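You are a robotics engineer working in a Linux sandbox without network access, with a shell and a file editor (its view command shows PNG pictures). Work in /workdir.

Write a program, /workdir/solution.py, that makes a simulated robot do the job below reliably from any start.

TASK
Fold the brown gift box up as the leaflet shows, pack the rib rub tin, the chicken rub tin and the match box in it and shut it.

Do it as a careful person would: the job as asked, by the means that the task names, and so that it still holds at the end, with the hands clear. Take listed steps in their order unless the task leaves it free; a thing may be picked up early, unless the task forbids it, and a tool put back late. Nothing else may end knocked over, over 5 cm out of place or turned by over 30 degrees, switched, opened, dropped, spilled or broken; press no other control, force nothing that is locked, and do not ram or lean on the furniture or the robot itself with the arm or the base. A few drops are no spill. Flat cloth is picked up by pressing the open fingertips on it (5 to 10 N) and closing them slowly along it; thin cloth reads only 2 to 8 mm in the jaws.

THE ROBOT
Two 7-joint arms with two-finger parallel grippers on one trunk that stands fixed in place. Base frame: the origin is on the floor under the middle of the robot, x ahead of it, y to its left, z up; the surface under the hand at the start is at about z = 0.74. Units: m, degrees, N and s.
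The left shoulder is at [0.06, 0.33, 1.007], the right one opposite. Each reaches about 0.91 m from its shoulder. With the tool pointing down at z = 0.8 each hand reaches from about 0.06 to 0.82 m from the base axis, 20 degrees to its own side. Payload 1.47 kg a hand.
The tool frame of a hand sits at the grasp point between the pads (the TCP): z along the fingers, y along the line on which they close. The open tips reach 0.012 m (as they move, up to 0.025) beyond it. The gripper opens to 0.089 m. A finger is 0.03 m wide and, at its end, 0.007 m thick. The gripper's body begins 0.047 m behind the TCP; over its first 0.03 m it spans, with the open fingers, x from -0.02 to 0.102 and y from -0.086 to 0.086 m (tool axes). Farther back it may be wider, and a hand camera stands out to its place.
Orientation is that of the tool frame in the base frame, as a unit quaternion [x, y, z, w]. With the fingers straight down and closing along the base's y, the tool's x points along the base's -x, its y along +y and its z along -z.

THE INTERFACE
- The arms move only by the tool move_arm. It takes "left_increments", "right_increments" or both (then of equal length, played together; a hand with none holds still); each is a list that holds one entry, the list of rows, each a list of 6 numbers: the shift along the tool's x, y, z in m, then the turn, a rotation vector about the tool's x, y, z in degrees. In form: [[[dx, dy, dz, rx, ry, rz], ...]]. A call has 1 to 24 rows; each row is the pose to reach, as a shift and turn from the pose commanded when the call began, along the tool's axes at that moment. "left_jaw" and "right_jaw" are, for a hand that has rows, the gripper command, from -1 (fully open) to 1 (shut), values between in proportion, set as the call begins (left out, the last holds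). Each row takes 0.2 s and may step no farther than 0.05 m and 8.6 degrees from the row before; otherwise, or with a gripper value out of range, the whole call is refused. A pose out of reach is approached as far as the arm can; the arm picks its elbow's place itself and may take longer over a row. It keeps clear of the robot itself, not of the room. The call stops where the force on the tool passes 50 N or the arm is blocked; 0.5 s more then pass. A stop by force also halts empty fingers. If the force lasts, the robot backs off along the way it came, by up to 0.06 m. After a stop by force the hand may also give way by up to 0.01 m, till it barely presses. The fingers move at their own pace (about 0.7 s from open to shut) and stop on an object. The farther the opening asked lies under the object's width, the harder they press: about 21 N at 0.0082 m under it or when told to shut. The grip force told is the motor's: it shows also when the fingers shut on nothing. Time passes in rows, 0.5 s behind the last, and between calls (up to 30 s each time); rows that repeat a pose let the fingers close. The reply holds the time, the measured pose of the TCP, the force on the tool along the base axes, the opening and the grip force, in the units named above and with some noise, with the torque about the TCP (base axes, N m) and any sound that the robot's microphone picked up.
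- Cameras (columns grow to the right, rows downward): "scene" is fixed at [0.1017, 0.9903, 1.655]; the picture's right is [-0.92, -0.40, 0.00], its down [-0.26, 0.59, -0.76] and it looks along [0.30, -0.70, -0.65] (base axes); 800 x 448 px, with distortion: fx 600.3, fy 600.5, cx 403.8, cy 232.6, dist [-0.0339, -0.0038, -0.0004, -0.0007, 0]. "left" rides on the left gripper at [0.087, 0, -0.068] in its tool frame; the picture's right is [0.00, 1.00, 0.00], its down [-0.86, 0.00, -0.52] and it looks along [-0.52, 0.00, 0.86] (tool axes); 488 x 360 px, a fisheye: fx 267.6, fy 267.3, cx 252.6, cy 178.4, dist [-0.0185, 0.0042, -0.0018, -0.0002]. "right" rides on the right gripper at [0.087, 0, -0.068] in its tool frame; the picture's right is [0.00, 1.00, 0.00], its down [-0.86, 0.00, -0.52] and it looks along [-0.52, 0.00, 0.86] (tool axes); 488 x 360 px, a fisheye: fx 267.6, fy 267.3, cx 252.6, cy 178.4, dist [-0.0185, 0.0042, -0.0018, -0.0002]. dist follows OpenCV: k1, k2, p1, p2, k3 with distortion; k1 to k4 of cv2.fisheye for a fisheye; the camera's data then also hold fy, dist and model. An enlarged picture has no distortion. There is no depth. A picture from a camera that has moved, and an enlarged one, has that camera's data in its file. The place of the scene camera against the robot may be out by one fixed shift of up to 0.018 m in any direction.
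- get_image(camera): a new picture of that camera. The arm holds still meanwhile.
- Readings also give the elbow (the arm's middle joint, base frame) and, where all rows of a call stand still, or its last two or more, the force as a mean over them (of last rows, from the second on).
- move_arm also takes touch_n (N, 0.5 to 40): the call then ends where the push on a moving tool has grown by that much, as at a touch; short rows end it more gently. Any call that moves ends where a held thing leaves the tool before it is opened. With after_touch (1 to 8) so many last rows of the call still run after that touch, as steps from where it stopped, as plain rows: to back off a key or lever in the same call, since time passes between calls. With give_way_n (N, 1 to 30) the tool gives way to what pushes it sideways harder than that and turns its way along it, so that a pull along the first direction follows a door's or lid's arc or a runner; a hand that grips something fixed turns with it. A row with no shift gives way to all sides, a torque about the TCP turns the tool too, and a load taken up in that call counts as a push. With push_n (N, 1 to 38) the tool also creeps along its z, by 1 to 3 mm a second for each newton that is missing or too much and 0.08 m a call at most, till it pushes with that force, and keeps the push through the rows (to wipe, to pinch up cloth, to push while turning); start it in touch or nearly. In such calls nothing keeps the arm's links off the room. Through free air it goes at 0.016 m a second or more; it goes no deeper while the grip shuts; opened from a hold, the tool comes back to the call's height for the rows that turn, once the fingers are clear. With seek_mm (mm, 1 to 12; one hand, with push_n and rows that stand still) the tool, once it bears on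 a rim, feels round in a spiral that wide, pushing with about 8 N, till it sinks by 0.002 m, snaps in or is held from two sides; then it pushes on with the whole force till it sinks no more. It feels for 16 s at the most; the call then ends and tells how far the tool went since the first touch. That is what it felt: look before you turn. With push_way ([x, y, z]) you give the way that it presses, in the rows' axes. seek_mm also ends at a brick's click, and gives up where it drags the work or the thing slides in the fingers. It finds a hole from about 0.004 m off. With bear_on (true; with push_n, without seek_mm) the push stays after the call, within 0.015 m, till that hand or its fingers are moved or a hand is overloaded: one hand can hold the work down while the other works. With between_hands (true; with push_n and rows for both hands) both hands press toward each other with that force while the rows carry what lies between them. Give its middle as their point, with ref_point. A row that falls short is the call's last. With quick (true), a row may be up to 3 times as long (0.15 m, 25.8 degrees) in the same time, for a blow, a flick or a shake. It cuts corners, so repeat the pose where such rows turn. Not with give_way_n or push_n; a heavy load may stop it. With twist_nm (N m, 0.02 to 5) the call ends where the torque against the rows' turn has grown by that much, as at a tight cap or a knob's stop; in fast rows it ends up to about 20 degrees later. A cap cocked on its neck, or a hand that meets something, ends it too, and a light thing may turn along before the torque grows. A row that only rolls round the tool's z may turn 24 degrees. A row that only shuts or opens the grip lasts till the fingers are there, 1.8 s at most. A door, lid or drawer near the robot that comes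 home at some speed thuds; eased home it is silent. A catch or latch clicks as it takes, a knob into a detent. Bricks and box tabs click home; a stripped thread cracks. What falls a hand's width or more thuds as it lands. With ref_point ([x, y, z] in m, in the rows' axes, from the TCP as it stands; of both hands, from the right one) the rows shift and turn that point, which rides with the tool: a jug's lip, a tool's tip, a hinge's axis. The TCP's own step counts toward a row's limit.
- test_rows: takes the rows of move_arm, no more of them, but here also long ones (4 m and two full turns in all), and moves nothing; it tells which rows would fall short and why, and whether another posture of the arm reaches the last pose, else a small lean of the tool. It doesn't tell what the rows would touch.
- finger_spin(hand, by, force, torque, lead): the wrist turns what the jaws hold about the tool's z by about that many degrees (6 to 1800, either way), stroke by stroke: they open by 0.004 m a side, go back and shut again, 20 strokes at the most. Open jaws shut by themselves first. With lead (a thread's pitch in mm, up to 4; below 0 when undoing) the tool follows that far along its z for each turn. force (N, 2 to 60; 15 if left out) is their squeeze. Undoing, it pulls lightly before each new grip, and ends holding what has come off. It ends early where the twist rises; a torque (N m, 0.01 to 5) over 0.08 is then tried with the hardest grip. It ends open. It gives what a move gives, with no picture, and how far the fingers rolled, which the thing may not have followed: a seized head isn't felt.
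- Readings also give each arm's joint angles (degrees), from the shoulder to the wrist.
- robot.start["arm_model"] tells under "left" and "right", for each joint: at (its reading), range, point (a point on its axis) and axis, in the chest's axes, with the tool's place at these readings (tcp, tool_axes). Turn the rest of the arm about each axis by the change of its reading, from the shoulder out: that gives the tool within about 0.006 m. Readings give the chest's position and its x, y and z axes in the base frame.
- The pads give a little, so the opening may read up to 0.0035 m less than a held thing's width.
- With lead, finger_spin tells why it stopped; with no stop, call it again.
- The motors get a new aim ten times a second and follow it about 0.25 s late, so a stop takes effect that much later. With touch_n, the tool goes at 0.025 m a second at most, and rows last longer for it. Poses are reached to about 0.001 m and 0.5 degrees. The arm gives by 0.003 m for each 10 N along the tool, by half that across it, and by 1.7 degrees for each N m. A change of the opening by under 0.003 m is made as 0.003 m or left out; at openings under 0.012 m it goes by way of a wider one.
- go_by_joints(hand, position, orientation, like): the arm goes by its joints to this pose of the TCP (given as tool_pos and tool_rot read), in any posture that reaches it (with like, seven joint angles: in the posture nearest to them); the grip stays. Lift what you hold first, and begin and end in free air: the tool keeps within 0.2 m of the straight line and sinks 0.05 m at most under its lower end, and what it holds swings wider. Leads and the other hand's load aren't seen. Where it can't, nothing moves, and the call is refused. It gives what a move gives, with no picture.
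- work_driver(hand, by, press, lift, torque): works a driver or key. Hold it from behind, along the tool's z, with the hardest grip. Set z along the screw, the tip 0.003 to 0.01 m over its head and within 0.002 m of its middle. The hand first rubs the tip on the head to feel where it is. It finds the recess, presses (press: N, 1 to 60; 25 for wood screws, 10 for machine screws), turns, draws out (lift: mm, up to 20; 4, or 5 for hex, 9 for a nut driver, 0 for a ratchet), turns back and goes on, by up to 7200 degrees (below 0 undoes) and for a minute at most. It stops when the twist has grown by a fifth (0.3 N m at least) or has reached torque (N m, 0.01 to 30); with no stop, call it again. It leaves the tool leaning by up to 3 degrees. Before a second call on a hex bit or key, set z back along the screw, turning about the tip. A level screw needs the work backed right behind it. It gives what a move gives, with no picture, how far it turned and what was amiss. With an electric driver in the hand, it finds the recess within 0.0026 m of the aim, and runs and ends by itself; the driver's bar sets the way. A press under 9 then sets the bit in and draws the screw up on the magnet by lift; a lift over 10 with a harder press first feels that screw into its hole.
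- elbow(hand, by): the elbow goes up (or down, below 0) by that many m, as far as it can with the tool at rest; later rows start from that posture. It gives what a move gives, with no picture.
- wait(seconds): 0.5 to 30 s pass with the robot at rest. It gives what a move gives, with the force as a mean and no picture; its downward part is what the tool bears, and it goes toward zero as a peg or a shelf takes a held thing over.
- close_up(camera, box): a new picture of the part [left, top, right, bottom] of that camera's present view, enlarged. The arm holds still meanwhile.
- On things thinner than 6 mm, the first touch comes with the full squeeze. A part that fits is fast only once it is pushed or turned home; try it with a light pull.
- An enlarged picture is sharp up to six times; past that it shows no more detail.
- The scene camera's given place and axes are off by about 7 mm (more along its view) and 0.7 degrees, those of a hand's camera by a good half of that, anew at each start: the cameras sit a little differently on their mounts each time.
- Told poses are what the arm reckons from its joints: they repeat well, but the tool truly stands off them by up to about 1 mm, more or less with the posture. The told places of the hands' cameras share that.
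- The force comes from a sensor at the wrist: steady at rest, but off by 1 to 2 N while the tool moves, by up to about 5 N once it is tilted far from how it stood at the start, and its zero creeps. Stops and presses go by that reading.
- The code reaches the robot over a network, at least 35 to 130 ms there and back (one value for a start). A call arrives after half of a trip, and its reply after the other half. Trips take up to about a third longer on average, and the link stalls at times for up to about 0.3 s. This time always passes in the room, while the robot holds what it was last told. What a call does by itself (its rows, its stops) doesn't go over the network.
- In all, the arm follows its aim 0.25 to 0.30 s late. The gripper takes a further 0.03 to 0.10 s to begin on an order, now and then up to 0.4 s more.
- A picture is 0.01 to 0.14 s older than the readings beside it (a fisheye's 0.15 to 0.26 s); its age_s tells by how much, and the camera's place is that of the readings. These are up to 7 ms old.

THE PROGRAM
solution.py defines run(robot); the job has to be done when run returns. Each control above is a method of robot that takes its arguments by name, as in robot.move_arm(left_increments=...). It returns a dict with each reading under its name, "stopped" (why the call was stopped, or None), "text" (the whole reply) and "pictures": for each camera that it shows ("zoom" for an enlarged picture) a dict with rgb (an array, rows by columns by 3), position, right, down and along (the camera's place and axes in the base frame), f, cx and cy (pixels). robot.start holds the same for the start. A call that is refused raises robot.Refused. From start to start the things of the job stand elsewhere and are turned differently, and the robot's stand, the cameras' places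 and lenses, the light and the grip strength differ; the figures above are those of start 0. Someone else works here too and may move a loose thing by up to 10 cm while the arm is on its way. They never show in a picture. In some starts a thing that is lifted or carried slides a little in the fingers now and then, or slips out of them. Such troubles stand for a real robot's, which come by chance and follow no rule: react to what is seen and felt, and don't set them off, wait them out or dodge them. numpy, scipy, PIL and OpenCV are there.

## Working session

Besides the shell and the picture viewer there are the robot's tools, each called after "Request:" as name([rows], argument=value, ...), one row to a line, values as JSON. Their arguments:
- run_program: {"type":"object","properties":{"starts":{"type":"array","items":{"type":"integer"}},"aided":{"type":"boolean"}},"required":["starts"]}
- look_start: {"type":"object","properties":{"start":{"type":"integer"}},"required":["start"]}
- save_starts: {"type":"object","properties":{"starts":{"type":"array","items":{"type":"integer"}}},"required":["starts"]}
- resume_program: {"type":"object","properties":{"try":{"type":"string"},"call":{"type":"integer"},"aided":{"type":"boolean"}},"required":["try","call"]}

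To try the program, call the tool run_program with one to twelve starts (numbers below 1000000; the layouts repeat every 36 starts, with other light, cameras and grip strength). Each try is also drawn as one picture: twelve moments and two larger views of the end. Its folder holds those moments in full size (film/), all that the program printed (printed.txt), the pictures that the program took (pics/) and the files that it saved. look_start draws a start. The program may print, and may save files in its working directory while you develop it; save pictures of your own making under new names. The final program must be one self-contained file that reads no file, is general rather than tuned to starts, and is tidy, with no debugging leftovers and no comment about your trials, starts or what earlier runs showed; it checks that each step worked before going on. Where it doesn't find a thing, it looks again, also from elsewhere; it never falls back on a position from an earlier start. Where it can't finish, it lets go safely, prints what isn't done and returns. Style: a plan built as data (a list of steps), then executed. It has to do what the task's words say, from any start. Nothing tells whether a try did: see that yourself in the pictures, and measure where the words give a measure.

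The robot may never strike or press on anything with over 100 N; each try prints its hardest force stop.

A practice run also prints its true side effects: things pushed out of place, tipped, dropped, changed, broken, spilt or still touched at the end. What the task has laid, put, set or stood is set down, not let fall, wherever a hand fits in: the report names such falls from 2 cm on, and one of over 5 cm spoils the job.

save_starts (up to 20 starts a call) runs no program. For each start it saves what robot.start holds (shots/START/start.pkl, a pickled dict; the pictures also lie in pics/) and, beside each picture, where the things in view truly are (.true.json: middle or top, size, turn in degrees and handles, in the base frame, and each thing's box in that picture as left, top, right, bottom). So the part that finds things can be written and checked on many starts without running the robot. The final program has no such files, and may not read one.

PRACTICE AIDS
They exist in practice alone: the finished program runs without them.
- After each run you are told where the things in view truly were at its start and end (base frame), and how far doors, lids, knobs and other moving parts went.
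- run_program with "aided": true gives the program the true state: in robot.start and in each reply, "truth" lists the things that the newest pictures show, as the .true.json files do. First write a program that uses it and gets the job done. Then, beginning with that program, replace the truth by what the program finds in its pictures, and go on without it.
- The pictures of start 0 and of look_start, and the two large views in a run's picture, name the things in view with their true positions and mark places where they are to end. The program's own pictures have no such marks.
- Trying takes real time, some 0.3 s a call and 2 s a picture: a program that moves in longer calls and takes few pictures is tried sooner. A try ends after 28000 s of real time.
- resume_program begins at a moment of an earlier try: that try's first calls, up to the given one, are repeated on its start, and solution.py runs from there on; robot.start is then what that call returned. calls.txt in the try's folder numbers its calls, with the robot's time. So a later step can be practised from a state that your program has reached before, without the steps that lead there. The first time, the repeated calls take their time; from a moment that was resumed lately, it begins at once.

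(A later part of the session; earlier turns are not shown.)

```bash
cd /workdir && cat src/p3_see.py
```

```text
# ---------------------------------------------------------------- seeing

# Colours as logarithms of red and of blue over green, counted from the table's colour.
TONES = {'table': (0, 0), 'card': (0.53, -0.25), 'red': (1.0, -0.05), 'yellow': (0.5, -0.68),
         'blue': (0.02, 0.41), 'grey': (0.38, -0.03), 'green': (0.15, -0.6)}
CELL = 0.004
GRID = np.stack(np.meshgrid(np.arange(0, 1.2, CELL), np.arange(-0.8, 0.8, CELL), [TABLE], indexing='ij'), -1)[:, :, 0]


class Fit(namedtuple('Fit', 'thing found wrong doubt')):
    """A thing fitted to pictures: how many points of its outline were found, how many lie on bare table."""

    @property
    def score(self):
        return self.found - 3 * self.wrong

    def sound(self, least):
        return self.found >= least and self.wrong < 0.2 * self.found


def sample(image, pixels, how=cv2.INTER_LINEAR):
    return cv2.remap(image, pixels.astype(np.float32), None, how)


def cell_of(points):
    """Points of the room as (column, row) of the table map."""
    return np.round((points - GRID[0, 0])[..., 1::-1] / CELL).astype(np.int32)


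def footprint(thing, margin=0.0):
    """The cells of the table map that a thing covers, grown by a margin."""
    cells = np.zeros(GRID.shape[:2], np.uint8)
    for ring in thing.rings(cell_of(thing.rim()[0])):
        cv2.fillPoly(cells, [ring], 1)
    return clearance(cells) <= margin


def clearance(cells):
    """For each cell of the table map, how far the nearest of the given cells is."""
    return cv2.distanceTransform((cells == 0).astype(np.uint8), cv2.DIST_L2, 5) * CELL


class View:
    """A picture from a hand's fisheye camera."""

    def __init__(self, hand, picture, mount):
        self.hand, self.picture, self.mount = hand, picture, mount
        self.rgb = cv2.GaussianBlur(picture['rgb'].astype(np.float32), (0, 0), 0.6)
        logs = np.log(self.rgb + 4)
        tone = logs[..., ::2] - logs[..., 1:2]
        teal = (np.abs(tone - (-0.38, 0.03)) < 0.18).all(-1) & (self.rgb[..., 1] > 50)
        tone -= np.median(tone[teal], axis=0) if teal.sum() > 2000 else (-0.38, 0.03)
        offs = {name: np.linalg.norm(tone - centre, axis=-1) for name, centre in TONES.items()}
        nearest = np.minimum.reduce(list(offs.values()))
        lit = self.rgb.max(-1) > 30
        self.masks = {name: ((off == nearest) & (off < 0.3) & lit).astype(np.uint8) for name, off in offs.items()}
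        self.masks['other'] = 1 - self.masks['table']

    def camera(self):
        """The camera's place and axes, corrected for how it sits on its mount."""
        axes = np.column_stack([self.picture[axis] for axis in ('right', 'down', 'along')])
        return self.picture['position'] + axes @ self.mount[:3], axes @ cv2.Rodrigues(self.mount[3:])[0]

    def project(self, points):
        eye, axes = self.camera()
        ray = (points - eye) @ axes
        radius = np.hypot(ray[..., 0], ray[..., 1]) + 1e-12
        angle = np.minimum(np.arctan2(radius, ray[..., 2]), 1.6)
        angle = angle * np.polyval([*self.picture['dist'][::-1], 1], angle ** 2)
        focus = np.array([self.picture['f'], self.picture['fy']])
        return ray[..., :2] * (angle / radius)[..., None] * focus + (self.picture['cx'], self.picture['cy'])

    def shows(self, pixels):
        return ((pixels > 4) & (pixels < np.array(self.rgb.shape[1::-1]) - 5)).all(-1)

    def cover(self, thing):
        """The pixels that a thing would cover."""
        cover = np.zeros(self.rgb.shape[:2], np.uint8)
        for face in self.project(thing.rim()[:2]):
            for ring in thing.rings(np.round(face * 16).astype(np.int32)):
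                cv2.fillPoly(cover, [ring], 1, shift=4)
        return cover

    def outline(self, thing):
        """Where a thing's outline would lie: which points of its rim, on which face, facing which way."""
        lower, upper, tangents = thing.rim()
        faces, cover = np.array([self.project(lower), self.project(upper)]), self.cover(thing)
        along = self.project(lower + tangents * 1e-3) - faces[0]
        normals = along[:, ::-1] * (1, -1) / (np.linalg.norm(along, axis=1, keepdims=True) + 1e-9)
        index, normals = np.tile(np.arange(len(lower)), 2), np.vstack([normals, -normals])
        face = (((faces[1] - faces[0])[index] * normals).sum(1) > 0).astype(int)
        pixels = faces[face, index]
        probes = pixels[:, None] + normals[:, None] * np.array([-3, 2.5, 4])[:, None]
        keep = (sample(cover, probes, cv2.INTER_NEAREST) == (1, 0, 0)).all(1) & self.shows(pixels)
        return face[keep], index[keep], pixels[keep], normals[keep]

    def bare(self, thing):
        """For the points of a thing's outline, whether the table shows inside."""
        _, _, pixels, normals = self.outline(thing)
        column, row = np.round(pixels - 3 * normals).astype(int).T
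        return self.masks['table'][row, column] > 0

    def borders(self, pixels, normals, reach, inner):
        """How far along each normal the nearest change from `inner` to table lies (nan for none)."""
        if not len(pixels):
            return np.zeros(0)
        run = np.arange(-reach - 3, reach + 3.1, 0.5)
        line = pixels[:, None] + normals[:, None] * run[:, None]
        rgb = sample(self.rgb, line)
        inside, middle, outside = rgb[:, :-12], rgb[:, 6:-6], rgb[:, 12:]
        level = ((middle - (inside + outside) / 2) * (inside - outside)).sum(-1)
        fits = (sample(self.masks[inner], line[:, :-12], cv2.INTER_NEAREST)
                & sample(self.masks['table'], line[:, 12:], cv2.INTER_NEAREST)
                & self.shows(line[:, 6:-6]) & (np.linalg.norm(inside - outside, axis=-1) > 20))
        crossing = (fits[:, :-1] & fits[:, 1:]).astype(bool) & (level[:, :-1] >= 0) & (level[:, 1:] < 0)
        at = run[6:-7] + 0.5 * level[:, :-1] / np.maximum(level[:, :-1] - level[:, 1:], 1e-6)
        at = np.where(crossing, at, np.inf)
        nearest = at[np.arange(len(at)), np.abs(at).argmin(1)]
        return np.where(np.isfinite(nearest), nearest, np.nan)


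def fit(views, guess, inner, bends=(), slack=(0.02, 10), reaches=(24, 16, 10, 6, 4, 3, 3), calibrate=False):
    """Moves and bends a thing until its outline lies on the borders with the table in the views.

    `slack` says how far it may have shifted and turned, `bends` how far each crease may be off.
    With `calibrate` the cameras' places on their mounts are adjusted too.
    """
    bends = dict(bends)
    mounts = list({view.hand: view.mount for view in views}.values()) if calibrate else []
    spread = np.array([slack[0], slack[0], slack[1], 0.5, *bends.values(), *([0.004] * 3 + [0.008] * 3) * len(mounts)])

    def state(x):
        x = x * spread
        for mount, values in zip(mounts, x[4 + len(bends):].reshape(-1, 6)):
            mount[:] = values
        angles = {name: guess.angle(name) + by for name, by in zip(bends, x[4:])}
        return Thing(guess.plates, guess.c + [x[0], x[1], 0], rot(UP, x[2]) @ guess.R, {**guess.angles, **angles})

    def across(x, outlines):
        rim = state(x).rim()
        return np.concatenate([(view.project(rim[face, index]) * normals).sum(1) + x[3] * spread[3]
                               for view, (face, index, _, normals) in zip(views, outlines)])

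    x = np.zeros(len(spread))
    for reach in reaches:
        thing = state(x)
        outlines = [view.outline(thing) for view in views]
        errors = np.concatenate([view.borders(*outline[2:], reach, inner) for view, outline in zip(views, outlines)])
        seen = np.isfinite(errors)
        errors, now = errors[seen] - x[3] * spread[3], across(x, outlines)
        slopes = np.column_stack([(across(x + step, outlines) - now)[seen] for step in np.eye(len(x)) * 0.01]) / 0.01
        change = np.zeros(len(x))
        for _ in range(4):
            weights = (1 + ((errors - slopes @ change) / (reach / 3)) ** 2) ** -2 / max(1, reach / 4) ** 2
            normal = slopes.T @ (slopes * weights[:, None]) + np.eye(len(x))
            change = np.linalg.solve(normal, slopes.T @ (errors * weights) - x)
        x = x + change
    thing = state(x)
    found = int((np.abs(errors - slopes @ change) < 1.5).sum())
    wrong = sum(view.bare(thing).sum() for view in views)
    doubt = np.sqrt(np.diag(np.linalg.inv(normal))) * spread
    return Fit(thing, found, int(wrong), dict(zip(['x', 'y', 'yaw', 'blur', *bends], doubt)))


def table_map(views, colour, height=0.0):
    """For each cell of the table, in what share of the views that see it plainly it has this colour."""
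    votes, voters = np.zeros(GRID.shape[:2]), np.zeros(GRID.shape[:2])
    for view in views:
        pixels = view.project(GRID + UP * height)
        plain = sum(mask for name, mask in view.masks.items() if name not in ('grey', 'other'))
        nearness = np.linalg.norm(GRID - view.camera()[0], axis=-1) ** -3
        votes += sample(view.masks[colour], pixels, cv2.INTER_NEAREST) * nearness
        voters += sample(plain, pixels, cv2.INTER_NEAREST) * nearness
    return votes / np.maximum(voters, 1e-6)


def find_edge(views):
    """The x of the table's near edge."""
    table = cv2.medianBlur((table_map(views, 'table') > 0.5).astype(np.uint8), 5)[:, np.abs(GRID[0, :, 1]) < 0.55]
    require(table.any(0).mean() > 0.3, 'the table is not in view')
    edge = np.percentile(table.argmax(0)[table.any(0)], 30) * CELL
    found = []
    for view in views:
        if view.camera()[0][0] > edge + 0.05:
            line = np.array([(edge, y, TABLE) for y in np.arange(-0.4, 0.4, 0.005)])
            pixels = view.project(line)
            inward = (view.project(line + (0.001, 0, 0)) - pixels) / 0.001
            scale = np.linalg.norm(inward, axis=1)
            found += list(edge + view.borders(pixels, inward / scale[:, None], 8, 'other') / scale)
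    require(np.isfinite(found).sum() > 20, "the table's edge is not in view")
    return float(np.nanmedian(found))


def find_blank(views, edge):
    """Searches the whole table for the flat blank."""
    score = (table_map(views, 'card') - table_map(views, 'table')) * (GRID[..., 0] > edge)
    score = cv2.resize(score.astype(np.float32), None, fx=0.5, fy=0.5, interpolation=cv2.INTER_AREA)
    middle = GRID[GRID.shape[0] // 2, GRID.shape[1] // 2]
    best = []
    for yaw in range(0, 360, 5):
        flat = BLANK.laid(middle, yaw)
        pattern = (2.0 * footprint(flat) - footprint(flat, 0.03))[::2, ::2]
        match = cv2.filter2D(score, -1, pattern.astype(np.float32), borderType=cv2.BORDER_CONSTANT)
        row, column = np.unravel_index(match.argmax(), match.shape)
        best.append((match.max(), yaw, GRID[2 * row, 2 * column]))
    _, yaw, place = max(best, key=lambda entry: entry[0])
    return BLANK.laid(place, yaw)


def find_box(views, guess, edge):
    """Finds the box near where it is thought to be, or else farther off; gives None if it is not in view."""
    bends = {name: 4 for name in ('front', 'back', 'lid', 'flap') if guess.angle('back' if name != 'front' else name)}
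    best = fit(views, guess, 'card', bends)
    if not best.sound(60):
        if guess.angle('back'):
            starts = [guess.moved((x, y, 0)) for x, y in product(np.arange(-0.1, 0.11, 0.05), repeat=2)]
        else:
            starts = [find_blank(views, edge).bent(guess.angles)]
        rough = [fit(views, start, 'card', slack=(0.03, 15), reaches=(24, 20, 12, 8, 4)) for start in starts]
        best = fit(views, max(rough, key=lambda result: result.score).thing, 'card', bends)
    return best.thing if best.sound(60) else None


def left_behind(views, before, after, edge):
    """Whether card rather than table shows where the box was before a fold and is not after it."""
    table = block(470, 1100, 1).laid((edge + 0.245, 0), 0)
    card = bare = 0
    for view in views:
        freed = view.cover(before) & view.cover(table) & ~cv2.dilate(view.cover(after), np.ones((3, 3)))
        card, bare = card + (view.masks['card'] & freed).sum(), bare + (view.masks['table'] & freed).sum()
    return card > bare + 10


def find_item(views, name, region):
    """Looks for an item within a region of the table map; gives None if it is not there."""
    item = ITEMS[name]
    cells = ((table_map(views, item.colour, item.height / 1000) > 0.4) & region).astype(np.uint8)
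    cells = cv2.morphologyEx(cells, cv2.MORPH_CLOSE, np.ones((5, 5)))
    patches = [cv2.convexHull(c) for c in cv2.findContours(cells, cv2.RETR_EXTERNAL, cv2.CHAIN_APPROX_NONE)[0]]
    size = item.length * item.width * 1e-6 / CELL ** 2
    fits = []
    for patch in patches:
        if 0.3 < cv2.contourArea(patch) / size < 2:
            (column, row), (across, along), angle = cv2.minAreaRect(patch)
            place = GRID[0, 0] + np.array([row, column, 0]) * CELL
            for yaw in (-angle, 90 - angle):
                guess = block(*item[1:]).laid(place, yaw)
                fits.append(fit(views, guess, 'other', slack=(0.01, 10), reaches=(12, 8, 5, 3, 3)))
    best = max(fits, key=lambda result: result.score, default=None)
    return best.thing if best and best.sound(15) else None
```

```bash
cd /workdir && cat src/p4_arms.py
```

```text
# ---------------------------------------------------------------- moving

# The joint angles near which an arm begins a piece of work, so that it stays within its ranges.
POSTURES = {
    'survey': (0, -20, 0, 110, 0, 70, -150),
    'watch': (0, -10, 0, 110, 20, 70, 110),
    'drag': (15, 0, 15, 125, 0, 55, 30),
    'hook': (35, 0, 35, 150, -60, 35, 30),
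    'front': (30, 0, 20, 135, -20, 35, -30),
    'wing': (-20, 30, 10, 110, 70, 80, 120),
    'back ear': (0, 34, -16, 100, 66, 92, 150),
    'front ear': (-20, 10, 10, 130, 70, 80, 0),
    'ears': (-15, 12, 42, 115, -10, 55, -145),
    'side': (0, 10, 0, 130, 50, 60, 20),
    'pick': (0, 0, 0, 120, 0, 60, -30),
    'reach': (0, 40, 0, 70, 0, 90, -150),
    'flap': (-15, 25, 10, 105, 65, 85, 10),
    'lid': (-25, 45, 22, 96, 72, 83, 46),
    'tuck': (10, 0, 10, 100, 0, 70, 120),
    'backstop': (-20, 30, 10, 100, 70, 80, -60),
}
GIVE = 0.00045  # m by which an arm yields for each newton


def paced(start, ways, step, turn):
    """Rows, each a pose for every moving hand, that lead from the start along the ways in small steps."""
    rows, last = [], start
    for i in range(max(map(len, ways.values()))):
        goal = {hand: way[min(i, len(way) - 1)] for hand, way in ways.items()}
        gaps = np.array([last[hand].gap(goal[hand]) for hand in ways])
        count = max(1, int(np.ceil((gaps / (step, turn)).max() - 1e-3)))
        rows += [{hand: last[hand].toward(goal[hand], j / count) for hand in ways} for j in range(1, count + 1)]
        last = goal
    return rows


def increment(start, pose):
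    turn = Rotation.from_matrix(start.R.T @ pose.R).as_rotvec(degrees=True)
    return (start.R.T @ (pose.p - start.p)).tolist() + turn.tolist()


class Arms:
    """Both arms, moved by poses in the room. After every call it checks that they still hold what they should."""

    def __init__(self, robot):
        self.robot, self.reply = robot, robot.start
        self.aim = {hand: self.pose(hand) for hand in HANDS}
        self.unsure = set(HANDS)
        self.holding = {}
        self.clicks = 0
        self.mounts = {hand: np.zeros(6) for hand in HANDS}

    def pose(self, hand):
        place, turn = self.reply[f'{hand}_tool_pos'], self.reply[f'{hand}_tool_rot']
        return Pose(np.array(place, float), Rotation.from_quat(turn).as_matrix())

    def opening(self, hand):
        return self.reply[f'{hand}_opening']

    def force(self, hand):
        return np.array(self.reply.get(f'{hand}_mean force', self.reply[f'{hand}_contact_force']))

    def call(self, control, **arguments):
        try:
            self.reply = getattr(self.robot, control)(**arguments)
        except self.robot.Refused as refusal:
            raise Failed(f'the robot refused a move ({refusal})') from None
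        self.clicks += self.reply['text'].count('click')
        return self.reply['stopped']

    def check_holds(self):
        for hand, width in list(self.holding.items()):
            if self.opening(hand) < width / 2:
                del self.holding[hand]
                raise Failed(f'the {hand} hand lost its hold')

    def play(self, rows, jaws, **options):
        """One call of move_arm; gives why it was stopped, if it was."""
        for hand in rows[0]:
            options[f'{hand}_increments'] = [[increment(self.aim[hand], row[hand]) for row in rows]]
            if hand in jaws:
                options[f'{hand}_jaw'] = float(np.clip(1 - 2 * jaws[hand] / WIDE, -1, 1))
                self.holding.pop(hand, None)
        stopped = self.call('move_arm', **options)
        for hand, pose in rows[-1].items():
            self.aim[hand] = self.pose(hand) if stopped else pose
            if stopped:
                self.unsure.add(hand)
        self.check_holds()
        require(not stopped or 'left the tool' in stopped or 'as was asked' in stopped, f'the arm was {stopped}')
        return stopped

    def move(self, ways, jaws=(), step=0.045, turn=8.4, free=False, **options):
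        """Leads hands along lists of poses; gives whether a touch ended that. `free` ways end in free air."""
        rows = paced(self.aim, ways, step, turn)
        for _ in range(8):
            stopped = self.play(rows[:24], jaws, **options)
            if stopped and 'as was asked' in stopped:
                return True
            rows, jaws = rows[int(stopped.split()[3]) - 1 if stopped else 24:], ()
            if not rows:
                break
            rows = paced(self.aim, {hand: [row[hand] for row in rows] for hand in ways}, step, turn)
        require(not rows, 'a move did not come to its end')
        if free:
            self.aim.update({hand: self.pose(hand) for hand in self.unsure & set(ways)})
            self.unsure -= set(ways)
        return False

    def press(self, ways, force, **options):
        """Leads hands along their ways while they push: one hand straight down, two along their fingers."""
        way = np.array([0, 0, 1.0]) if len(ways) > 1 else self.aim[next(iter(ways))].R.T @ -UP
        self.play(paced(self.aim, ways, 0.045, 8.4), (), push_n=force, push_way=way.tolist(), **options)
        for hand in ways:
            aim, along = self.aim[hand], self.aim[hand].R @ way
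            self.aim[hand] = aim.shifted(along * ((self.pose(hand).p - aim.p - self.force(hand) * GIVE) @ along))
            self.unsure.add(hand)

    def go(self, hand, pose, posture):
        """Brings a hand through free air to a pose, with the arm in one of the postures."""
        stopped = self.call('go_by_joints', hand=hand, position=pose.p.tolist(), like=list(POSTURES[posture]),
                            orientation=Rotation.from_matrix(pose.R).as_quat().tolist())
        self.aim[hand] = self.pose(hand) if stopped else pose
        self.unsure.discard(hand)
        require(not stopped, f'the arm was {stopped}')

    def grip(self, jaws):
        self.move({hand: [self.aim[hand]] for hand in jaws}, jaws)

    def has(self, hand, width, leeway, what):
        """Checks by the opening that the shut jaws are on the thing meant, and keeps an eye on that from now on."""
        require(abs(self.opening(hand) - width) <= leeway, f'the {hand} hand did not get hold of {what}')
        self.holding[hand] = width

    def wait(self, seconds):
        self.call('wait', seconds=seconds)

    def views(self, hands=HANDS):
        self.wait(0.5)
        return [View(hand, self.robot.get_image(camera=hand)['pictures'][hand], self.mounts[hand]) for hand in hands]
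```

```bash
cd /workdir && head -c 29000 src/p5_job.py
```

```text
# ---------------------------------------------------------------- the job

SQUARE = -90  # the box's yaw when its front wall faces the robot
PINCHED = 0.0032  # the opening of jaws that are shut on the card
WALL = 0.0095  # that of jaws shut on a finished side wall
REACH = 0.67  # how far from its shoulder a hand grips from above with ease


def on_front(box, hand='right'):
    return box.pinch('front', SIDE[hand] * 72, -111.5, (0, 1), (-SIDE[hand], 0))


def on_wing(box):
    return box.pinch('left wing', -132, 210, (1, 0), (0, -1))


def on_flap(box, hand):
    return box.pinch('flap', SIDE[hand] * 68, 305, (-SIDE[hand], -0.47), (0, -1))


def over_side(box, hand, x, z, lean, opening=0.0):
    """The pose with the inner finger's pad ending at this place by a side wall, the hand leaning outward."""
    k = SIDE[hand]
    R = rot(box.V(0, 1, 0), k * lean) @ rot(box.V(1, 0, 0), 3) @ pointing(-UP, box.V(0, 1, 0))
    return pad(box.P(k * x, -42, z + 2.5), R, opening, box.V(-k, 0, 0))


def shoulder(hand):
    return np.array([0.06, -SIDE[hand] * 0.33, 1.007])


def reach(hand, point):
    return np.linalg.norm((point - shoulder(hand))[:2])


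class Job:
    """What is known of the things on the table, and all that is done with them."""

    def __init__(self, robot):
        self.arms = Arms(robot)
        self.edge = None
        self.box = BLANK
        self.items = {}
        self.held = None
        self.views, self.looked = [], None

    @property
    def bench(self):
        """The box as it is now, at the place where both arms can work on it."""
        return self.box.laid((max(0.495, self.edge + 0.1), 0), SQUARE)

    # ------------------------------------------------------------ looking

    def stand_by(self, *hands):
        """Brings hands to where they are out of the way and their cameras see the box."""
        for hand in hands:
            k = SIDE[hand]
            pose = Pose(self.bench.P(k * 258, -20, 367), rot((1, 0, 0), k * 15) @ down(-k * 90))
            if not self.arms.aim[hand].near(pose, 0.005, 2):
                self.arms.go(hand, pose, 'watch')

    def look_round(self):
        """Pictures in all directions from high above the table."""
        def above(hand, turn):
            return Pose(np.array([0.47, -SIDE[hand] * 0.2, TABLE + 0.34]), down(180 - SIDE[hand] * turn))

        arms = self.arms
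        arms.move({hand: [Pose(above(hand, 0).p, arms.aim[hand].R)] for hand in HANDS}, dict.fromkeys(HANDS, WIDE), free=True)
        for hand in HANDS:
            arms.go(hand, above(hand, 0), 'survey')
        views = arms.views()
        for turn in (0, 90, 180):
            arms.move({hand: [above(hand, turn + 22.5 * i) for i in range(1, 5)] for hand in HANDS}, turn=23)
            views += arms.views()
        return views

    def survey(self):
        views = self.look_round()
        found = fit(views, find_blank(views, find_edge(views)), 'card', calibrate=True)
        require(found.sound(300), 'the flat box is not in view')
        self.box, self.edge = found.thing, find_edge(views)
        for name in ITEMS:
            self.items[name] = find_item(views, name, GRID[..., 0] > self.edge)
            require(self.items[name], f'the {name} is not in view')

    def look(self):
        """Finds the box anew in pictures from both hands, unless nothing has moved since the last ones."""
        if self.looked is not self.arms.reply:
            self.views = self.arms.views()
            found = find_box(self.views, self.box, self.edge)
            require(found, 'the box is not in view')
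            self.box, self.looked = found, self.arms.reply
        return self.box

    def confirm_fold(self, plate, angle):
        """Checks by looking that a plate has left the place where it stood unfolded."""
        self.box = self.box.bent({plate: angle})
        folded = self.look()
        if left_behind(self.views, folded.bent({plate: 0}), folded, self.edge):
            self.box = folded.bent({plate: 0})
            raise Failed(f'the {plate} did not fold')

    # ------------------------------------------------------------ holding and letting go

    def draw_back(self, *hands):
        """Lets go with these hands and takes them away."""
        arms = self.arms
        away = {hand: arms.aim[hand].back(0.08) for hand in hands if arms.aim[hand].p[2] < TABLE + 0.3}
        jaws = {hand: arms.opening(hand) + 0.028 for hand in away if 0.001 < arms.opening(hand) < 0.08}
        if jaws:
            arms.grip(jaws)
        if away:
            arms.move({hand: [pose, pose.shifted([0, -SIDE[hand] * np.clip(0.25 + SIDE[hand] * pose.p[1], 0, 0.15), 0.06])]
                       for hand, pose in away.items()}, free=True)
        self.stand_by(*hands)

    def carried(self, hand, box):
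        """The pose of a hand that holds the box, if the box is to lie like this."""
        turn, (p, R) = box.R @ self.box.R.T, self.arms.aim[hand]
        return Pose(box.c + turn @ (p - self.box.c), turn @ R)

    def slide_home(self, hand):
        """Slides the box with the hand that holds it back to its place, if it has strayed."""
        box = self.look()
        if box.angle('back') > 45 and not Pose(box.c, box.R).near(Pose(self.bench.c, self.bench.R), 0.012, 3):
            self.arms.move({hand: [self.carried(hand, self.bench)]}, step=0.012, turn=3)
            self.box = self.bench

    def take_hold(self, hand, pose, posture, what):
        """A hand comes from outside and above, and pinches the card; the other one then lets go."""
        arms = self.arms
        arms.go(hand, pose.back(0.11).shifted([0, -SIDE[hand] * 0.1 * abs(pose.R[2, 2]), 0.04]), posture)
        arms.move({hand: [pose.back(0.06), pose]}, {hand: 0.045}, step=0.03, free=True)
        arms.grip({hand: 0})
        arms.has(hand, PINCHED, 0.0012, what)
        self.draw_back(OTHER[hand])

    def hold_front(self, hand):
        self.take_hold(hand, on_front(self.look(), hand), 'front', 'the front wall')
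        self.slide_home(hand)

    def hold_wing(self):
        self.take_hold('left', on_wing(self.look()), 'lid', "the lid's wing")

    def hold_flap(self, hand):
        self.take_hold(hand, on_flap(self.look(), hand), 'flap', 'the tuck flap')

    def hold_ears(self):
        """The right hand pinches both right ears and presses them on the floor, which keeps both walls upright."""
        arms = self.arms
        self.hold(Job.hold_front, 'left')
        box = self.look()
        lean = min(box.angle('back'), 86)
        arms.move({'left': [on_front(box.bent(front=lean), 'left')]}, step=0.01)
        R = rot(box.V(1, 0, 0), 1) @ pointing(-UP, box.V(0, -1, 0))

        def on_ears(angle, above=0):
            return tip(box.P(104.8, 0, 5.5 + 62 * cos(angle) + above), R, PINCHED)

        arms.go('right', on_ears(lean, 150).shifted(box.V(0.01, -0.01, 0)), 'ears')
        arms.move({'right': [on_ears(lean, 70), on_ears(lean)]}, {'right': 0.055}, step=0.03, free=True)
        arms.grip({'right': 0})
        arms.has('right', PINCHED, 0.0012, 'the ears')
        angles = steps(lean, 90, 3)
        arms.move({'right': list(map(on_ears, angles)), 'left': [on_front(box.bent(front=a), 'left') for a in angles]})
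        short = np.clip(arms.pose('right').p[2] - on_ears(90).p[2], 0, 0.005)
        arms.move({'right': [on_ears(90, -short * 1000)] * 2 + [on_ears(90, 1)] * 2})
        self.box = box.bent({plate: 90 for plate in ('front', 'back', 'right front ear', 'right back ear')})
        self.draw_back('left')
        box = self.look()
        require(min(box.angle('front'), box.angle('back')) > 83, 'the walls did not come upright')

    def hold_side(self, hand):
        """A hand pinches a finished side wall."""
        arms = self.arms
        if arms.aim[hand].p[2] > TABLE + 0.1:
            box = self.look()
            arms.go(hand, over_side(box, hand, 110, 150, 0, 0.04), 'side')
            arms.move({hand: [over_side(box, hand, 85, 110, 0, 0.04), over_side(box, hand, 85, 40, 0, 0.04)]},
                      {hand: 0.04}, step=0.02, free=True)
        arms.move({hand: [over_side(self.box, hand, 100, 40, 0, WALL)] * 3}, {hand: 0})
        arms.has(hand, WALL, 0.002, 'the side wall')
        self.draw_back(OTHER[hand])
        self.slide_home(hand)

    def hold(self, how, *details):
        """Sees to it that the box is held in this way, or with None that it stands free."""
        if self.held != (how, *details):
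            if how:
                how(self, *details)
            else:
                self.draw_back(*HANDS)
            self.held = (how, *details)

    def recover(self):
        """After a mishap: both hands let go and stand by."""
        self.held = None
        self.arms.holding.clear()
        if self.edge is not None:
            self.hold(None)

    # ------------------------------------------------------------ bringing the blank to the table's edge

    def next_stroke(self, box):
        """The shift of the blank's middle and the turn that come next on its way; None once it lies right."""
        goal = box.laid((self.edge + 0.105, np.interp(self.edge, [0.2, 0.38], [0.12, 0.06])), SQUARE)
        turn, middle = wrap(goal.yaw - box.yaw), box.P(0, 55)
        shift = goal.P(0, 55) - middle
        if abs(turn) < 2.5 and abs(shift[0]) < 0.006 and abs(shift[1]) < 0.02:
            return None
        if abs(turn) > 33:
            shift = np.array([max(self.edge + 0.16, 0.41), 0, middle[2]]) - middle
        share = min(1, 0.12 / np.linalg.norm(shift))
        return shift * share, np.clip(turn, -33, 33) * (share * -shift[0] < 0.1 or share == 1)

    def after_stroke(self, box, shift, turn):
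        return box.swung((0, 55, 0), (0, 0, 1), turn).moved(shift)

    def stroke(self, shift, turn):
        """Both hands press their fingertips on the blank and drag it. It follows only in part, so they go farther."""
        arms, middle = self.arms, self.box.P(0, 55, 0)
        shift, turn = shift / (0.62, 0.75, 1), turn / 0.52

        def tips(*stations):
            return {hand: [tip(middle + shift * t + rot(UP, turn * (t - 0.5)) @ (0, -SIDE[hand] * 0.11, height),
                               rot((1, 0, 0), SIDE[hand] * 15) @ down(0)) for t, height in stations] for hand in HANDS}

        arms.move(tips((0, 0.05)), dict.fromkeys(HANDS, 0), free=True)
        arms.move(tips((0, 0.007)), step=0.025)
        arms.press(tips(*[(0, 0.007)] * 5), 8)
        count = int(np.clip((np.linalg.norm(shift) + 0.11 * abs(np.radians(turn))) / 0.008, 2, 24))
        ways = tips(*[(i / count, 0.007) for i in range(count + 1)])
        arms.press({hand: [pose.shifted(arms.aim[hand].p - way[0].p) for pose in way[1:]]
                    for hand, way in ways.items()}, 8)
        arms.move(tips((1, 0.03)), step=0.012, free=True)

    def over_blank(self, hand):
        return Pose(np.array([self.box.P(0, 55)[0] + 0.04, -SIDE[hand] * 0.17, TABLE + 0.27]), down(0))

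    def drag_to_edge(self):
        """Drags the blank till its front wall sticks out over the table's edge."""
        for hand in HANDS:
            self.arms.go(hand, self.over_blank(hand), 'drag')
        for _ in range(14):
            stroke = self.next_stroke(self.look())
            if not stroke:
                return
            self.stroke(*stroke)
            self.box = self.after_stroke(self.box, *stroke)
            self.arms.move({hand: [self.over_blank(hand)] for hand in HANDS})
        raise Failed('the blank does not follow the fingers')

    # ------------------------------------------------------------ folding

    def raise_front(self):
        """The left hand holds the floor down; the right one hooks the front wall from below and creases it."""
        arms = self.arms
        if self.box.angle('front') > 35:
            self.hold(Job.hold_front, 'right')
        else:
            self.drag_to_edge()
            self.hook_front()
        box, first = self.box, self.box.angle('front')
        self.box, self.held = box.bent(front=71), (Job.hold_front, 'right')
        creasing = [on_front(box.bent(front=a)).shifted(-UP * 0.002 * min(1, (a - first) / 30))
                    for a in [*steps(first, 143, 7), 143, 143]]
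        arms.move({'right': creasing + [on_front(box.bent(front=a)) for a in steps(143, 71, 8)]})
        arms.grip({'right': 0.02})
        arms.move({'right': [on_front(self.look())]}, free=True)
        arms.grip({'right': 0})
        arms.has('right', PINCHED, 0.0012, 'the front wall')

    def hook_front(self):
        arms, box, opening = self.arms, self.box, 0.058
        pinch = on_front(box.bent(front=57))

        def hook(y, z):
            return pad(box.P(72, y, z), pinch.R, opening, box.V(0, -1, 0))

        def on_floor(z):
            return tip(box.P(-50, -5, z), rot((1, 0, 0), -15) @ rot((0, 1, 0), 10) @ down(0))

        arms.move({'left': [on_floor(60), on_floor(10)]}, {'left': 0})
        arms.press({'left': [on_floor(10)] * 8}, 20, bear_on=True)
        arms.go('right', hook(-141, -22).shifted(box.V(0, 0.04, 0.13)), 'hook')
        arms.move({'right': [hook(-141, 30), hook(-141, -22)]}, {'right': opening}, step=0.03)
        arms.move({'right': [hook(-126, -22), hook(-122, -5), hook(-117, 10), pinch]}, step=0.007)
        arms.grip({'right': 0})
        arms.has('right', PINCHED, 0.0012, 'the front wall')
        self.box = box.bent(front=57)
        self.draw_back('left')

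    def raise_back(self):
        """The right hand tips the blank, so that the left one can pinch the lid's wing and bend the back wall by it."""
        arms, box, bench = self.arms, self.box, self.bench
        halfway = np.clip(0.44, self.edge + 0.09, self.edge + 0.15), box.c[1]

        def state(tilt, back, lid, front, way):
            place = [np.interp(way, [0, 0.5, 1], [box.c[i], halfway[i], bench.c[i]]) for i in (0, 1)]
            level = box.laid(place, box.yaw + wrap(SQUARE - box.yaw) * way)
            return level.bent(front=71 + front, back=back, lid=lid).swung((0, 0, 0), (0, 1, 0), tilt).grounded()

        def lead(keys, counts):
            states = [state(*key) for key in tween(keys, counts)]
            self.box = states[-1]
            arms.move({'left': list(map(on_wing, states)), 'right': list(map(on_front, states))})

        tipped, upright, creased = (13, 0, 0, 0, 0.5), (0, 85, 0, 0, 1), (0, 143, -13, -14, 1)
        self.box = state(0, 0, 0, 0, 0.5)
        arms.move({'right': [on_front(state(*key)) for key in tween([(0,) * 5, tipped], [6])]})
        wing = on_wing(state(*tipped))
        arms.go('left', wing.back(0.08).shifted(UP * 0.1), 'wing')
        arms.move({'left': [wing.back(0.06), wing]}, {'left': 0.05}, step=0.025)
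        arms.grip({'left': 0})
        arms.has('left', PINCHED, 0.0012, "the lid's wing")
        lead([tipped, (11, 15, 6, 6, 0.5), (0, 50, 4, 6, 0.5), upright], [4, 7, 8])
        lead([upright, creased], [9])
        arms.wait(11)
        lead([creased, upright], [9])
        self.held = (Job.hold_wing,)
        self.draw_back('right')

    def fold_ear(self, hand, wall):
        """The shut fingers push an ear round till it lies flat on its wall; it springs back to a right angle."""
        arms, box, ear = self.arms, self.look(), f'{hand} {wall} ear'
        k, out = SIDE[hand], 1 if wall == 'back' else -1
        slant, swing, roll = (25, 17, 0.3) if wall == 'back' else (35, 4, 0)
        along = pointing(box.V(-k * cos(slant), -out * sin(slant), 0, wall), box.V(0, out * roll, 1, wall))

        def behind(angle, gap=0, height=24):
            R = rot(box.V(0, 1, 0, wall), -k * np.interp(angle, [90, 140], [0, swing])) @ along
            bent = box.bent({ear: angle})
            gap += np.abs(R.T @ bent.V(0, 0, 1, ear)) @ (16, 6.3, 0)
            return tip(bent.P(k * (146.8 - 8 * sin(angle)), out * (66.5 + height), -gap, ear), R)

        start, end = behind(0, 10, 38), behind(70, 4)
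        arms.go(hand, start.back(0.07).shifted(UP * 0.11), f'{wall} ear')
        arms.move({hand: [start.back(0.06), start]}, {hand: 0}, free=True)
        arms.move({hand: [behind(0, 0, 32), *map(behind, np.linspace(15, 178, 12)), behind(178)]})
        arms.move({hand: [*(behind(a, 4) for a in steps(178, 70, 18)),
                          end.back(0.07).shifted(UP * 0.05), end.back(0.09).shifted(UP * 0.1)]})
        self.stand_by(hand)
        self.confirm_fold(ear, 89)

    def roll_side(self, hand):
        """Raises a side wall, rolls it over the ears into the box and presses its tabs into the floor's slots."""
        arms, box, k, holder = self.arms, self.look(), SIDE[hand], OTHER[hand]

        def finger(*place):
            return over_side(box, hand, *place)

        def tipped(angle):
            return self.carried(holder, box.swung((-k * 108.2, 0, 0), (0, 1, 0), -k * angle))

        level, half, full = tipped(0), tipped(5), tipped(11)
        under = finger(238, 12, 50)
        outside = under.shifted(box.V(k * 0.06, 0, 0.004))
        arms.go(hand, outside.shifted(UP * 0.13), 'side')
        arms.move({hand: [outside.shifted(UP * 0.065), outside], holder: [half, full]}, {hand: 0})
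        arms.move({hand: [under]}, step=0.02)
        arc = [finger(108.2 + r * cos(a) + 10 * sin(a), 1.4 + r * sin(a) - 14 * cos(a), lean)
               for a, r, lean in tween([(12, 130, 50), (92, 118, 35)], [11])]
        arms.move({hand: [under, under, *arc], holder: [half, level]})

        arms.clicks = 0
        over = [(92, 120, 33), (73, 104, 30), (62, 79, 30), (64, 58, 20), (66, 45, 12)]
        arms.move({hand: [finger(*place, 0.06) for place in over]}, {hand: 0.06}, step=0.012)
        arms.move({hand: [finger(74, 36, 5, 0.04), finger(74, 8, 0, 0.04)]}, {hand: 0.04}, step=0.01)
        for opening in (0.03, 0.02):
            arms.move({hand: [finger(111 - opening * 1000, 8, 0, opening)]}, {hand: opening})
        arms.move({hand: [finger(100, 8, 0, WALL)] * 3}, {hand: 0})
        arms.has(hand, WALL, 0.002, 'the side wall')

        astride = finger(70, 14, 0, 0.07)
        arms.move({hand: [astride]}, {hand: 0.07})
        arms.press({hand: [astride] * 8}, 15)
        arms.move({hand: [finger(70, 40, 0, 0.07)]}, free=True)
        require(arms.clicks >= 2, "the side wall's tabs did not click home")
        self.box = box.bent({f'{hand} {part}': 90 for part in ('outer', 'top', 'inner', 'front ear', 'back ear')})

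    # ------------------------------------------------------------ the things that go into the box

    def grasp(self, name, hand):
        """The pose that holds an item by its long sides."""
        item, easiest = self.items[name], SIDE[hand] * 60
        R = down(easiest + wrap(item.yaw - easiest, 180))
        return tip(item.c + R[:, 0] * 0.012 + UP * 0.006, R @ rot((0, 1, 0), -3), ITEMS[name].width / 1000)

    def see_item(self, hand, name):
        """Finds an item anew with one hand's camera; gives whether it is in view."""
        near = np.linalg.norm(GRID - self.items[name].c, axis=-1) < 0.22
        found = find_item(self.arms.views([hand]), name, near)
        self.items[name] = found or self.items[name]
        return found is not None

    def search_item(self, name):
        found = find_item(self.look_round(), name, GRID[..., 0] > self.edge)
        require(found, f'the {name} is not in view')
        self.items[name] = found
        self.stand_by(*HANDS)

    def pull_nearer(self, name, hand):
        """Drags an item that lies too far off for a grip from above, with the fingertips on its top."""
        arms, outward = self.arms, unit((self.items[name].c - shoulder(hand)) * (1, 1, 0))
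        R = pointing(outward * sin(30) - UP * cos(30), -outward)

        def on_top(height):
            return tip(self.items[name].c + UP * (ITEMS[name].height / 1000 + height) - outward * 0.012, R)

        arms.go(hand, on_top(0.13), 'reach')
        if self.see_item(hand, name):
            pull = -outward * (reach(hand, self.items[name].c) - REACH + 0.05)
            arms.move({hand: [on_top(0.04), on_top(0.012)]}, {hand: 0}, step=0.025, free=True)
            arms.press({hand: [arms.aim[hand]] * 6}, 7)
            arms.press({hand: [arms.aim[hand].shifted(pull * t) for t in steps(0, 1, 0.06)]}, 7)
            arms.move({hand: [arms.aim[hand].shifted(UP * 0.13)]}, step=0.03, free=True)
            self.items[name] = self.items[name].moved(pull * 0.8)
        if not self.see_item(hand, name):
            self.search_item(name)

    def reach_for(self, name):
        """Brings the nearer hand over an item and makes sure that it lies there; gives that hand."""
        for _ in range(6):
            place = self.items[name].c
            hand = 'left' if place[1] > 0 else 'right'
            if reach(hand, place) > REACH:
                self.pull_nearer(name, hand)
                continue
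            self.arms.go(hand, self.grasp(name, hand).shifted(UP * 0.13), 'pick')
            if not self.see_item(hand, name):
                self.search_item(name)
            elif np.linalg.norm(self.items[name].c - place) < 0.03:
                return hand
        raise Failed(f'the {name} cannot be reached')

    def take(self, name):
        """Shuts a hand on an item; gives that hand."""
        arms, width = self.arms, ITEMS[name].width / 1000
        hand = self.reach_for(name)
        pose = self.grasp(name, hand)
        if pose.gap(arms.aim[hand])[1] > 90:
            arms.go(hand, pose.shifted(UP * 0.13), 'pick')
        arms.move({hand: [pose.shifted(UP * 0.1), pose.shifted(UP * 0.025)]}, {hand: width + 0.026}, free=True)
        require(not arms.move({hand: [pose]}, touch_n=6), f'a finger came down on the {name}')
        arms.grip({hand: 0})
        arms.has(hand, width, 0.004, f'the {name}')
        self.see_item(hand, name)
        return hand

    def set_down(self, hand, pose):
        """Lowers what a hand holds till it rests, and opens the jaws just enough."""
        arms = self.arms
        require(arms.move({hand: [pose.shifted(-UP * 0.005)]}, step=0.006, touch_n=4), 'nothing was felt below')
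        require(arms.pose(hand).p[2] < pose.p[2] + 0.018, 'something is in the way')
        arms.move({hand: [arms.aim[hand]]}, {hand: arms.opening(hand) + 0.006}, free=True)
        arms.move({hand: [pose.shifted(UP * 0.022)]}, free=True)

    def room_needed(self):
        """The cells of the table that the blank sweeps on its way, and that the fingers need beside it."""
        stations = [self.bench.moved((0, y, 0)) for y in (-0.055, 0.055)]
        box = self.box
        while stroke := self.next_stroke(box):
            stations += [self.after_stroke(box, stroke[0] * t, stroke[1] * t) for t in (0.25, 0.5, 0.75, 1)]
            box = stations[-1]
        stations += [box.laid((box.c + self.bench.c) / 2, SQUARE)]
        return np.any([footprint(station, 0.02) for station in stations], axis=0)

    def make_room(self):
        """Sets aside the items that lie where the blank has to pass."""
        needed = self.room_needed()
        for name in sorted(ITEMS, key=lambda name: -abs(self.items[name].c[1])):
            if (footprint(self.items[name]) & needed).any():
                self.set_aside(name, self.free_spot(name, needed))

    def free_spot(self, name, needed):
        x, y = GRID[..., 0] - self.edge, np.abs(GRID[..., 1])
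        free = (clearance(needed) > 0.07) & (x > 0.085) & (x < 0.36) & (y < 0.5) & (GRID[..., 0] < REACH)
        for other in set(ITEMS) - {name}:
            free &= clearance(footprint(self.items[other])) > 0.085
        require(free.any(), f'there is no free place for the {name}')
        return GRID[free][np.linalg.norm(GRID[free] - self.items[name].c, axis=1).argmin()]

    def set_aside(self, name, spot):
        arms, hand = self.arms, self.take(name)
        grasp, shift = arms.aim[hand], spot - self.items[name].c
        arms.move({hand: [grasp.shifted(UP * 0.035), grasp.shifted(shift + UP * 0.035), grasp.shifted(shift + UP * 0.015)]})
        self.set_down(hand, grasp.shifted(shift))
        self.items[name] = self.items[name].moved(shift)
        arms.move({hand: [grasp.shifted(shift + UP * 0.15)]})

    def pack(self, name, place, end):
        """Sets an item down in the box at `place`, where the gripper fits in, and pushes it along to `end`."""
        arms, width = self.arms, ITEMS[name].width
        self.look()
        hand = self.take(name)
        k, box, item, grasp = SIDE[hand], self.box, self.items[name], arms.aim[hand]
        ahead = (item.c - grasp.p) @ grasp.R[:, 0] * 1000
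        R = pointing(-UP, box.V(0, -1, 0)) @ rot((0, 1, 0), -3)

        def at(x, z, opening=width / 1000):
            return tip(box.P(x, 4 + ahead, z), R, opening)

        lifted, beside = grasp.shifted(UP * 0.11), at(k * 230, 115)
        turn = k * (k * np.degrees(np.arctan2(R[1, 0], R[0, 0]) - np.arctan2(grasp.R[1, 0], grasp.R[0, 0])) % 360)
        way = [Pose(lifted.p + (beside.p - lifted.p) * t, rot(UP, turn * t) @ grasp.R) for t in steps(0, 1, 0.25)]
        arms.move({hand: [lifted, *way, at(place, 110), at(place, 30)]})
        self.set_down(hand, at(place, 9))
        if end != place:
            way = np.sign(end)
            behind = way * (width / 2 + 12.3)
            first = place - behind - way * 5
            arms.move({hand: [at(first, 30, 0)] * 2}, {hand: 0})
            arms.move({hand: [at(first, 6, 0), at(end - behind, 6, 0), at(end - behind - way * 4, 20, 0)]}, step=0.01)
        arms.move({hand: [at(0, 120), at(k * 150, 140)]})
        self.stand_by(hand)

    # ------------------------------------------------------------ shutting

    def crease_flap(self):
        arms, box = self.arms, self.box
        self.box = box.bent(flap=58)
        arms.move({'left': [on_flap(box.bent(flap=a), 'left') for a in steps(box.angle('flap'), 122, 8)]})
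        arms.move({'left': [on_flap(box.bent(flap=a), 'left') for a in steps(122, 58, 8)]})

    def fold_wing(self, hand):
        """One finger pushes a wing round, then the jaws squeeze it flat on the lid; it springs back to a right angle."""
        arms, box, k, wing = self.arms, self.look(), SIDE[hand], f'{hand} wing'
        R = pointing(box.V(-k, 0, 0, 'lid'), box.V(0, -1, 0, 'lid'))

        def behind(angle, gap=0):
            point = box.bent({wing: angle}).P(k * 139, 208, -3.2 * abs(cos(angle)) - gap, wing)
            return pad(point, R, 0.085, box.V(0, 0, 1, 'lid'), 0.0032)

        start, flat = behind(0, 14), tip(box.P(k * 62, 208, CARD, 'lid'), R, 0.006)
        arms.go(hand, start.back(0.11).shifted(box.V(0, -0.05, 0.03)), 'lid')
        arms.move({hand: [start.back(0.04), start]}, {hand: 0.085}, free=True)
        arms.move({hand: list(map(behind, np.linspace(0, 125, 10)))})
        arms.move({hand: [flat] * 4}, {hand: 0})
        arms.has(hand, 0.0073, 0.002, 'the wing')
        arms.move({hand: [flat] * 3 + [behind(a, 3) for a in (120, 105, 90, 75)] + [behind(75, 3).back(0.07)]},
                  {hand: 0.085}, free=True)
        self.box = box.bent({wing: 90})

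    def tuck(self):
        """The left hand leads the lid down by its flap and the flap in behind the front wall; the right one backs the box."""
        arms, box = self.arms, self.look()
        R, front = pointing(-UP, box.V(-1, 0, 0)), box.V(0, -1, 0)

        def behind(lid, flap, along, gap=0):
            bent = box.bent(lid=lid, flap=flap)
            gap += 3.2 * abs(R[:, 1] @ bent.V(0, 0, 1, 'flap'))
            return pad(bent.P(-15, 269 + along, -gap, 'flap'), R, 0.085, front, 0.0032)

        stop = tip(box.P(-15, 83, 62), pointing(box.V(-0.7, -0.45, -0.55), box.V(0, 1, 0)))
        first = box.angle('lid'), box.angle('flap'), 36
        arms.go('right', stop.shifted(box.V(0.12, 0.03, 0.05)), 'backstop')
        arms.move({'right': [stop.shifted(box.V(0, 0.015, 0)), stop]}, {'right': 0}, free=True)
        arms.go('left', behind(*first, 25).shifted(box.V(-0.1, 0, 0.04)), 'tuck')
        arms.move({'left': [behind(*first, 25)]}, {'left': 0.085})
        keys = tween([first, (25, 85, 36), (45, 108, 35), (60, 116, 34), (70, 108, 34)], [5, 5, 4, 3])
        arms.move({'left': [behind(*key) for key in keys]})
        self.box = box.bent(lid=73, flap=102)
        arms.move({'left': [pad(box.P(-15, y, z), R, 0.085, front) for y, z in ((-66, 86), (-73, 82), (-73, 79))]},
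                  step=0.005)
        arms.move({'left': [arms.aim['left'].shifted(UP * 0.045)],
                   'right': [stop.shifted(box.V(0, 0.02, 0)), stop.shifted(box.V(0.14, 0.03, 0.06))]}, free=True)
        self.stand_by('right')

    def press_lid(self):
        arms, box = self.arms, self.box
        R = pointing(-UP, box.V(-1, 0, 0))

        def at(z):
            return tip(box.P(0, -48, z), R)

        arms.move({'left': [at(125)] * 3}, {'left': 0})
        arms.move({'left': [at(72)]}, step=0.005, touch_n=18)
        self.box = box.bent(lid=90, flap=90)
        self.draw_back('left')
        self.look()


Step = namedtuple('Step', 'what action det
```

```bash
cd /workdir && tail -c +29001 src/p5_job.py
```

```text
ails hold', defaults=((), None))
FREE, EARS = (None,), (Job.hold_ears,)

PLAN = [
    Step('find the box and the things to pack', Job.survey),
    Step('make room for the folding', Job.make_room),
    Step('raise the front wall', Job.raise_front),
    Step('raise the back wall', Job.raise_back, hold=(Job.hold_front, 'right')),
    Step('fold the right back ear in', Job.fold_ear, ('right', 'back'), (Job.hold_wing,)),
    Step('fold the right front ear in', Job.fold_ear, ('right', 'front'), (Job.hold_front, 'left')),
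    Step('fold the left front ear in', Job.fold_ear, ('left', 'front'), EARS),
    Step('fold the left back ear in', Job.fold_ear, ('left', 'back'), EARS),
    Step('roll the left side wall in', Job.roll_side, ('left',), EARS),
    Step('roll the right side wall in', Job.roll_side, ('right',), (Job.hold_side, 'left')),
    Step('pack the match box', Job.pack, ('match box', -30, -66), FREE),
    Step('pack the rib rub tin', Job.pack, ('rib rub tin', 26, 62), FREE),
    Step('pack the chicken rub tin', Job.pack, ('chicken rub tin', -4, -4), FREE),
    Step('crease the tuck flap', Job.crease_flap, hold=(Job.hold_flap, 'left')),
    Step("fold the lid's right wing", Job.fold_wing, ('right',), (Job.hold_flap, 'left')),
    Step("fold the lid's left wing", Job.fold_wing, ('left',), (Job.hold_flap, 'right')),
    Step('tuck the flap in', Job.tuck, hold=FREE),
    Step('press the lid shut', Job.press_lid),
]
TRIES = 3


def carry_out(job, step):
    """Does one step, anew if it goes wrong; gives whether it is done."""
    for _ in range(TRIES):
        try:
            if step.hold:
                job.hold(*step.hold)
            step.action(job, *step.details)
            return True
        except Failed as trouble:
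            print(f'Could not {step.what}: {trouble}.')
            try:
                job.recover()
            except Failed as worse:
                print(f'Could not draw the hands back: {worse}.')
    return False


def run(robot):
    job = Job(robot)
    for number, step in enumerate(PLAN):
        if not carry_out(job, step):
            print('Not done:', '; '.join(left.what for left in PLAN[number:]) + '.')
            return
    print('The box is folded, packed and shut.')
```

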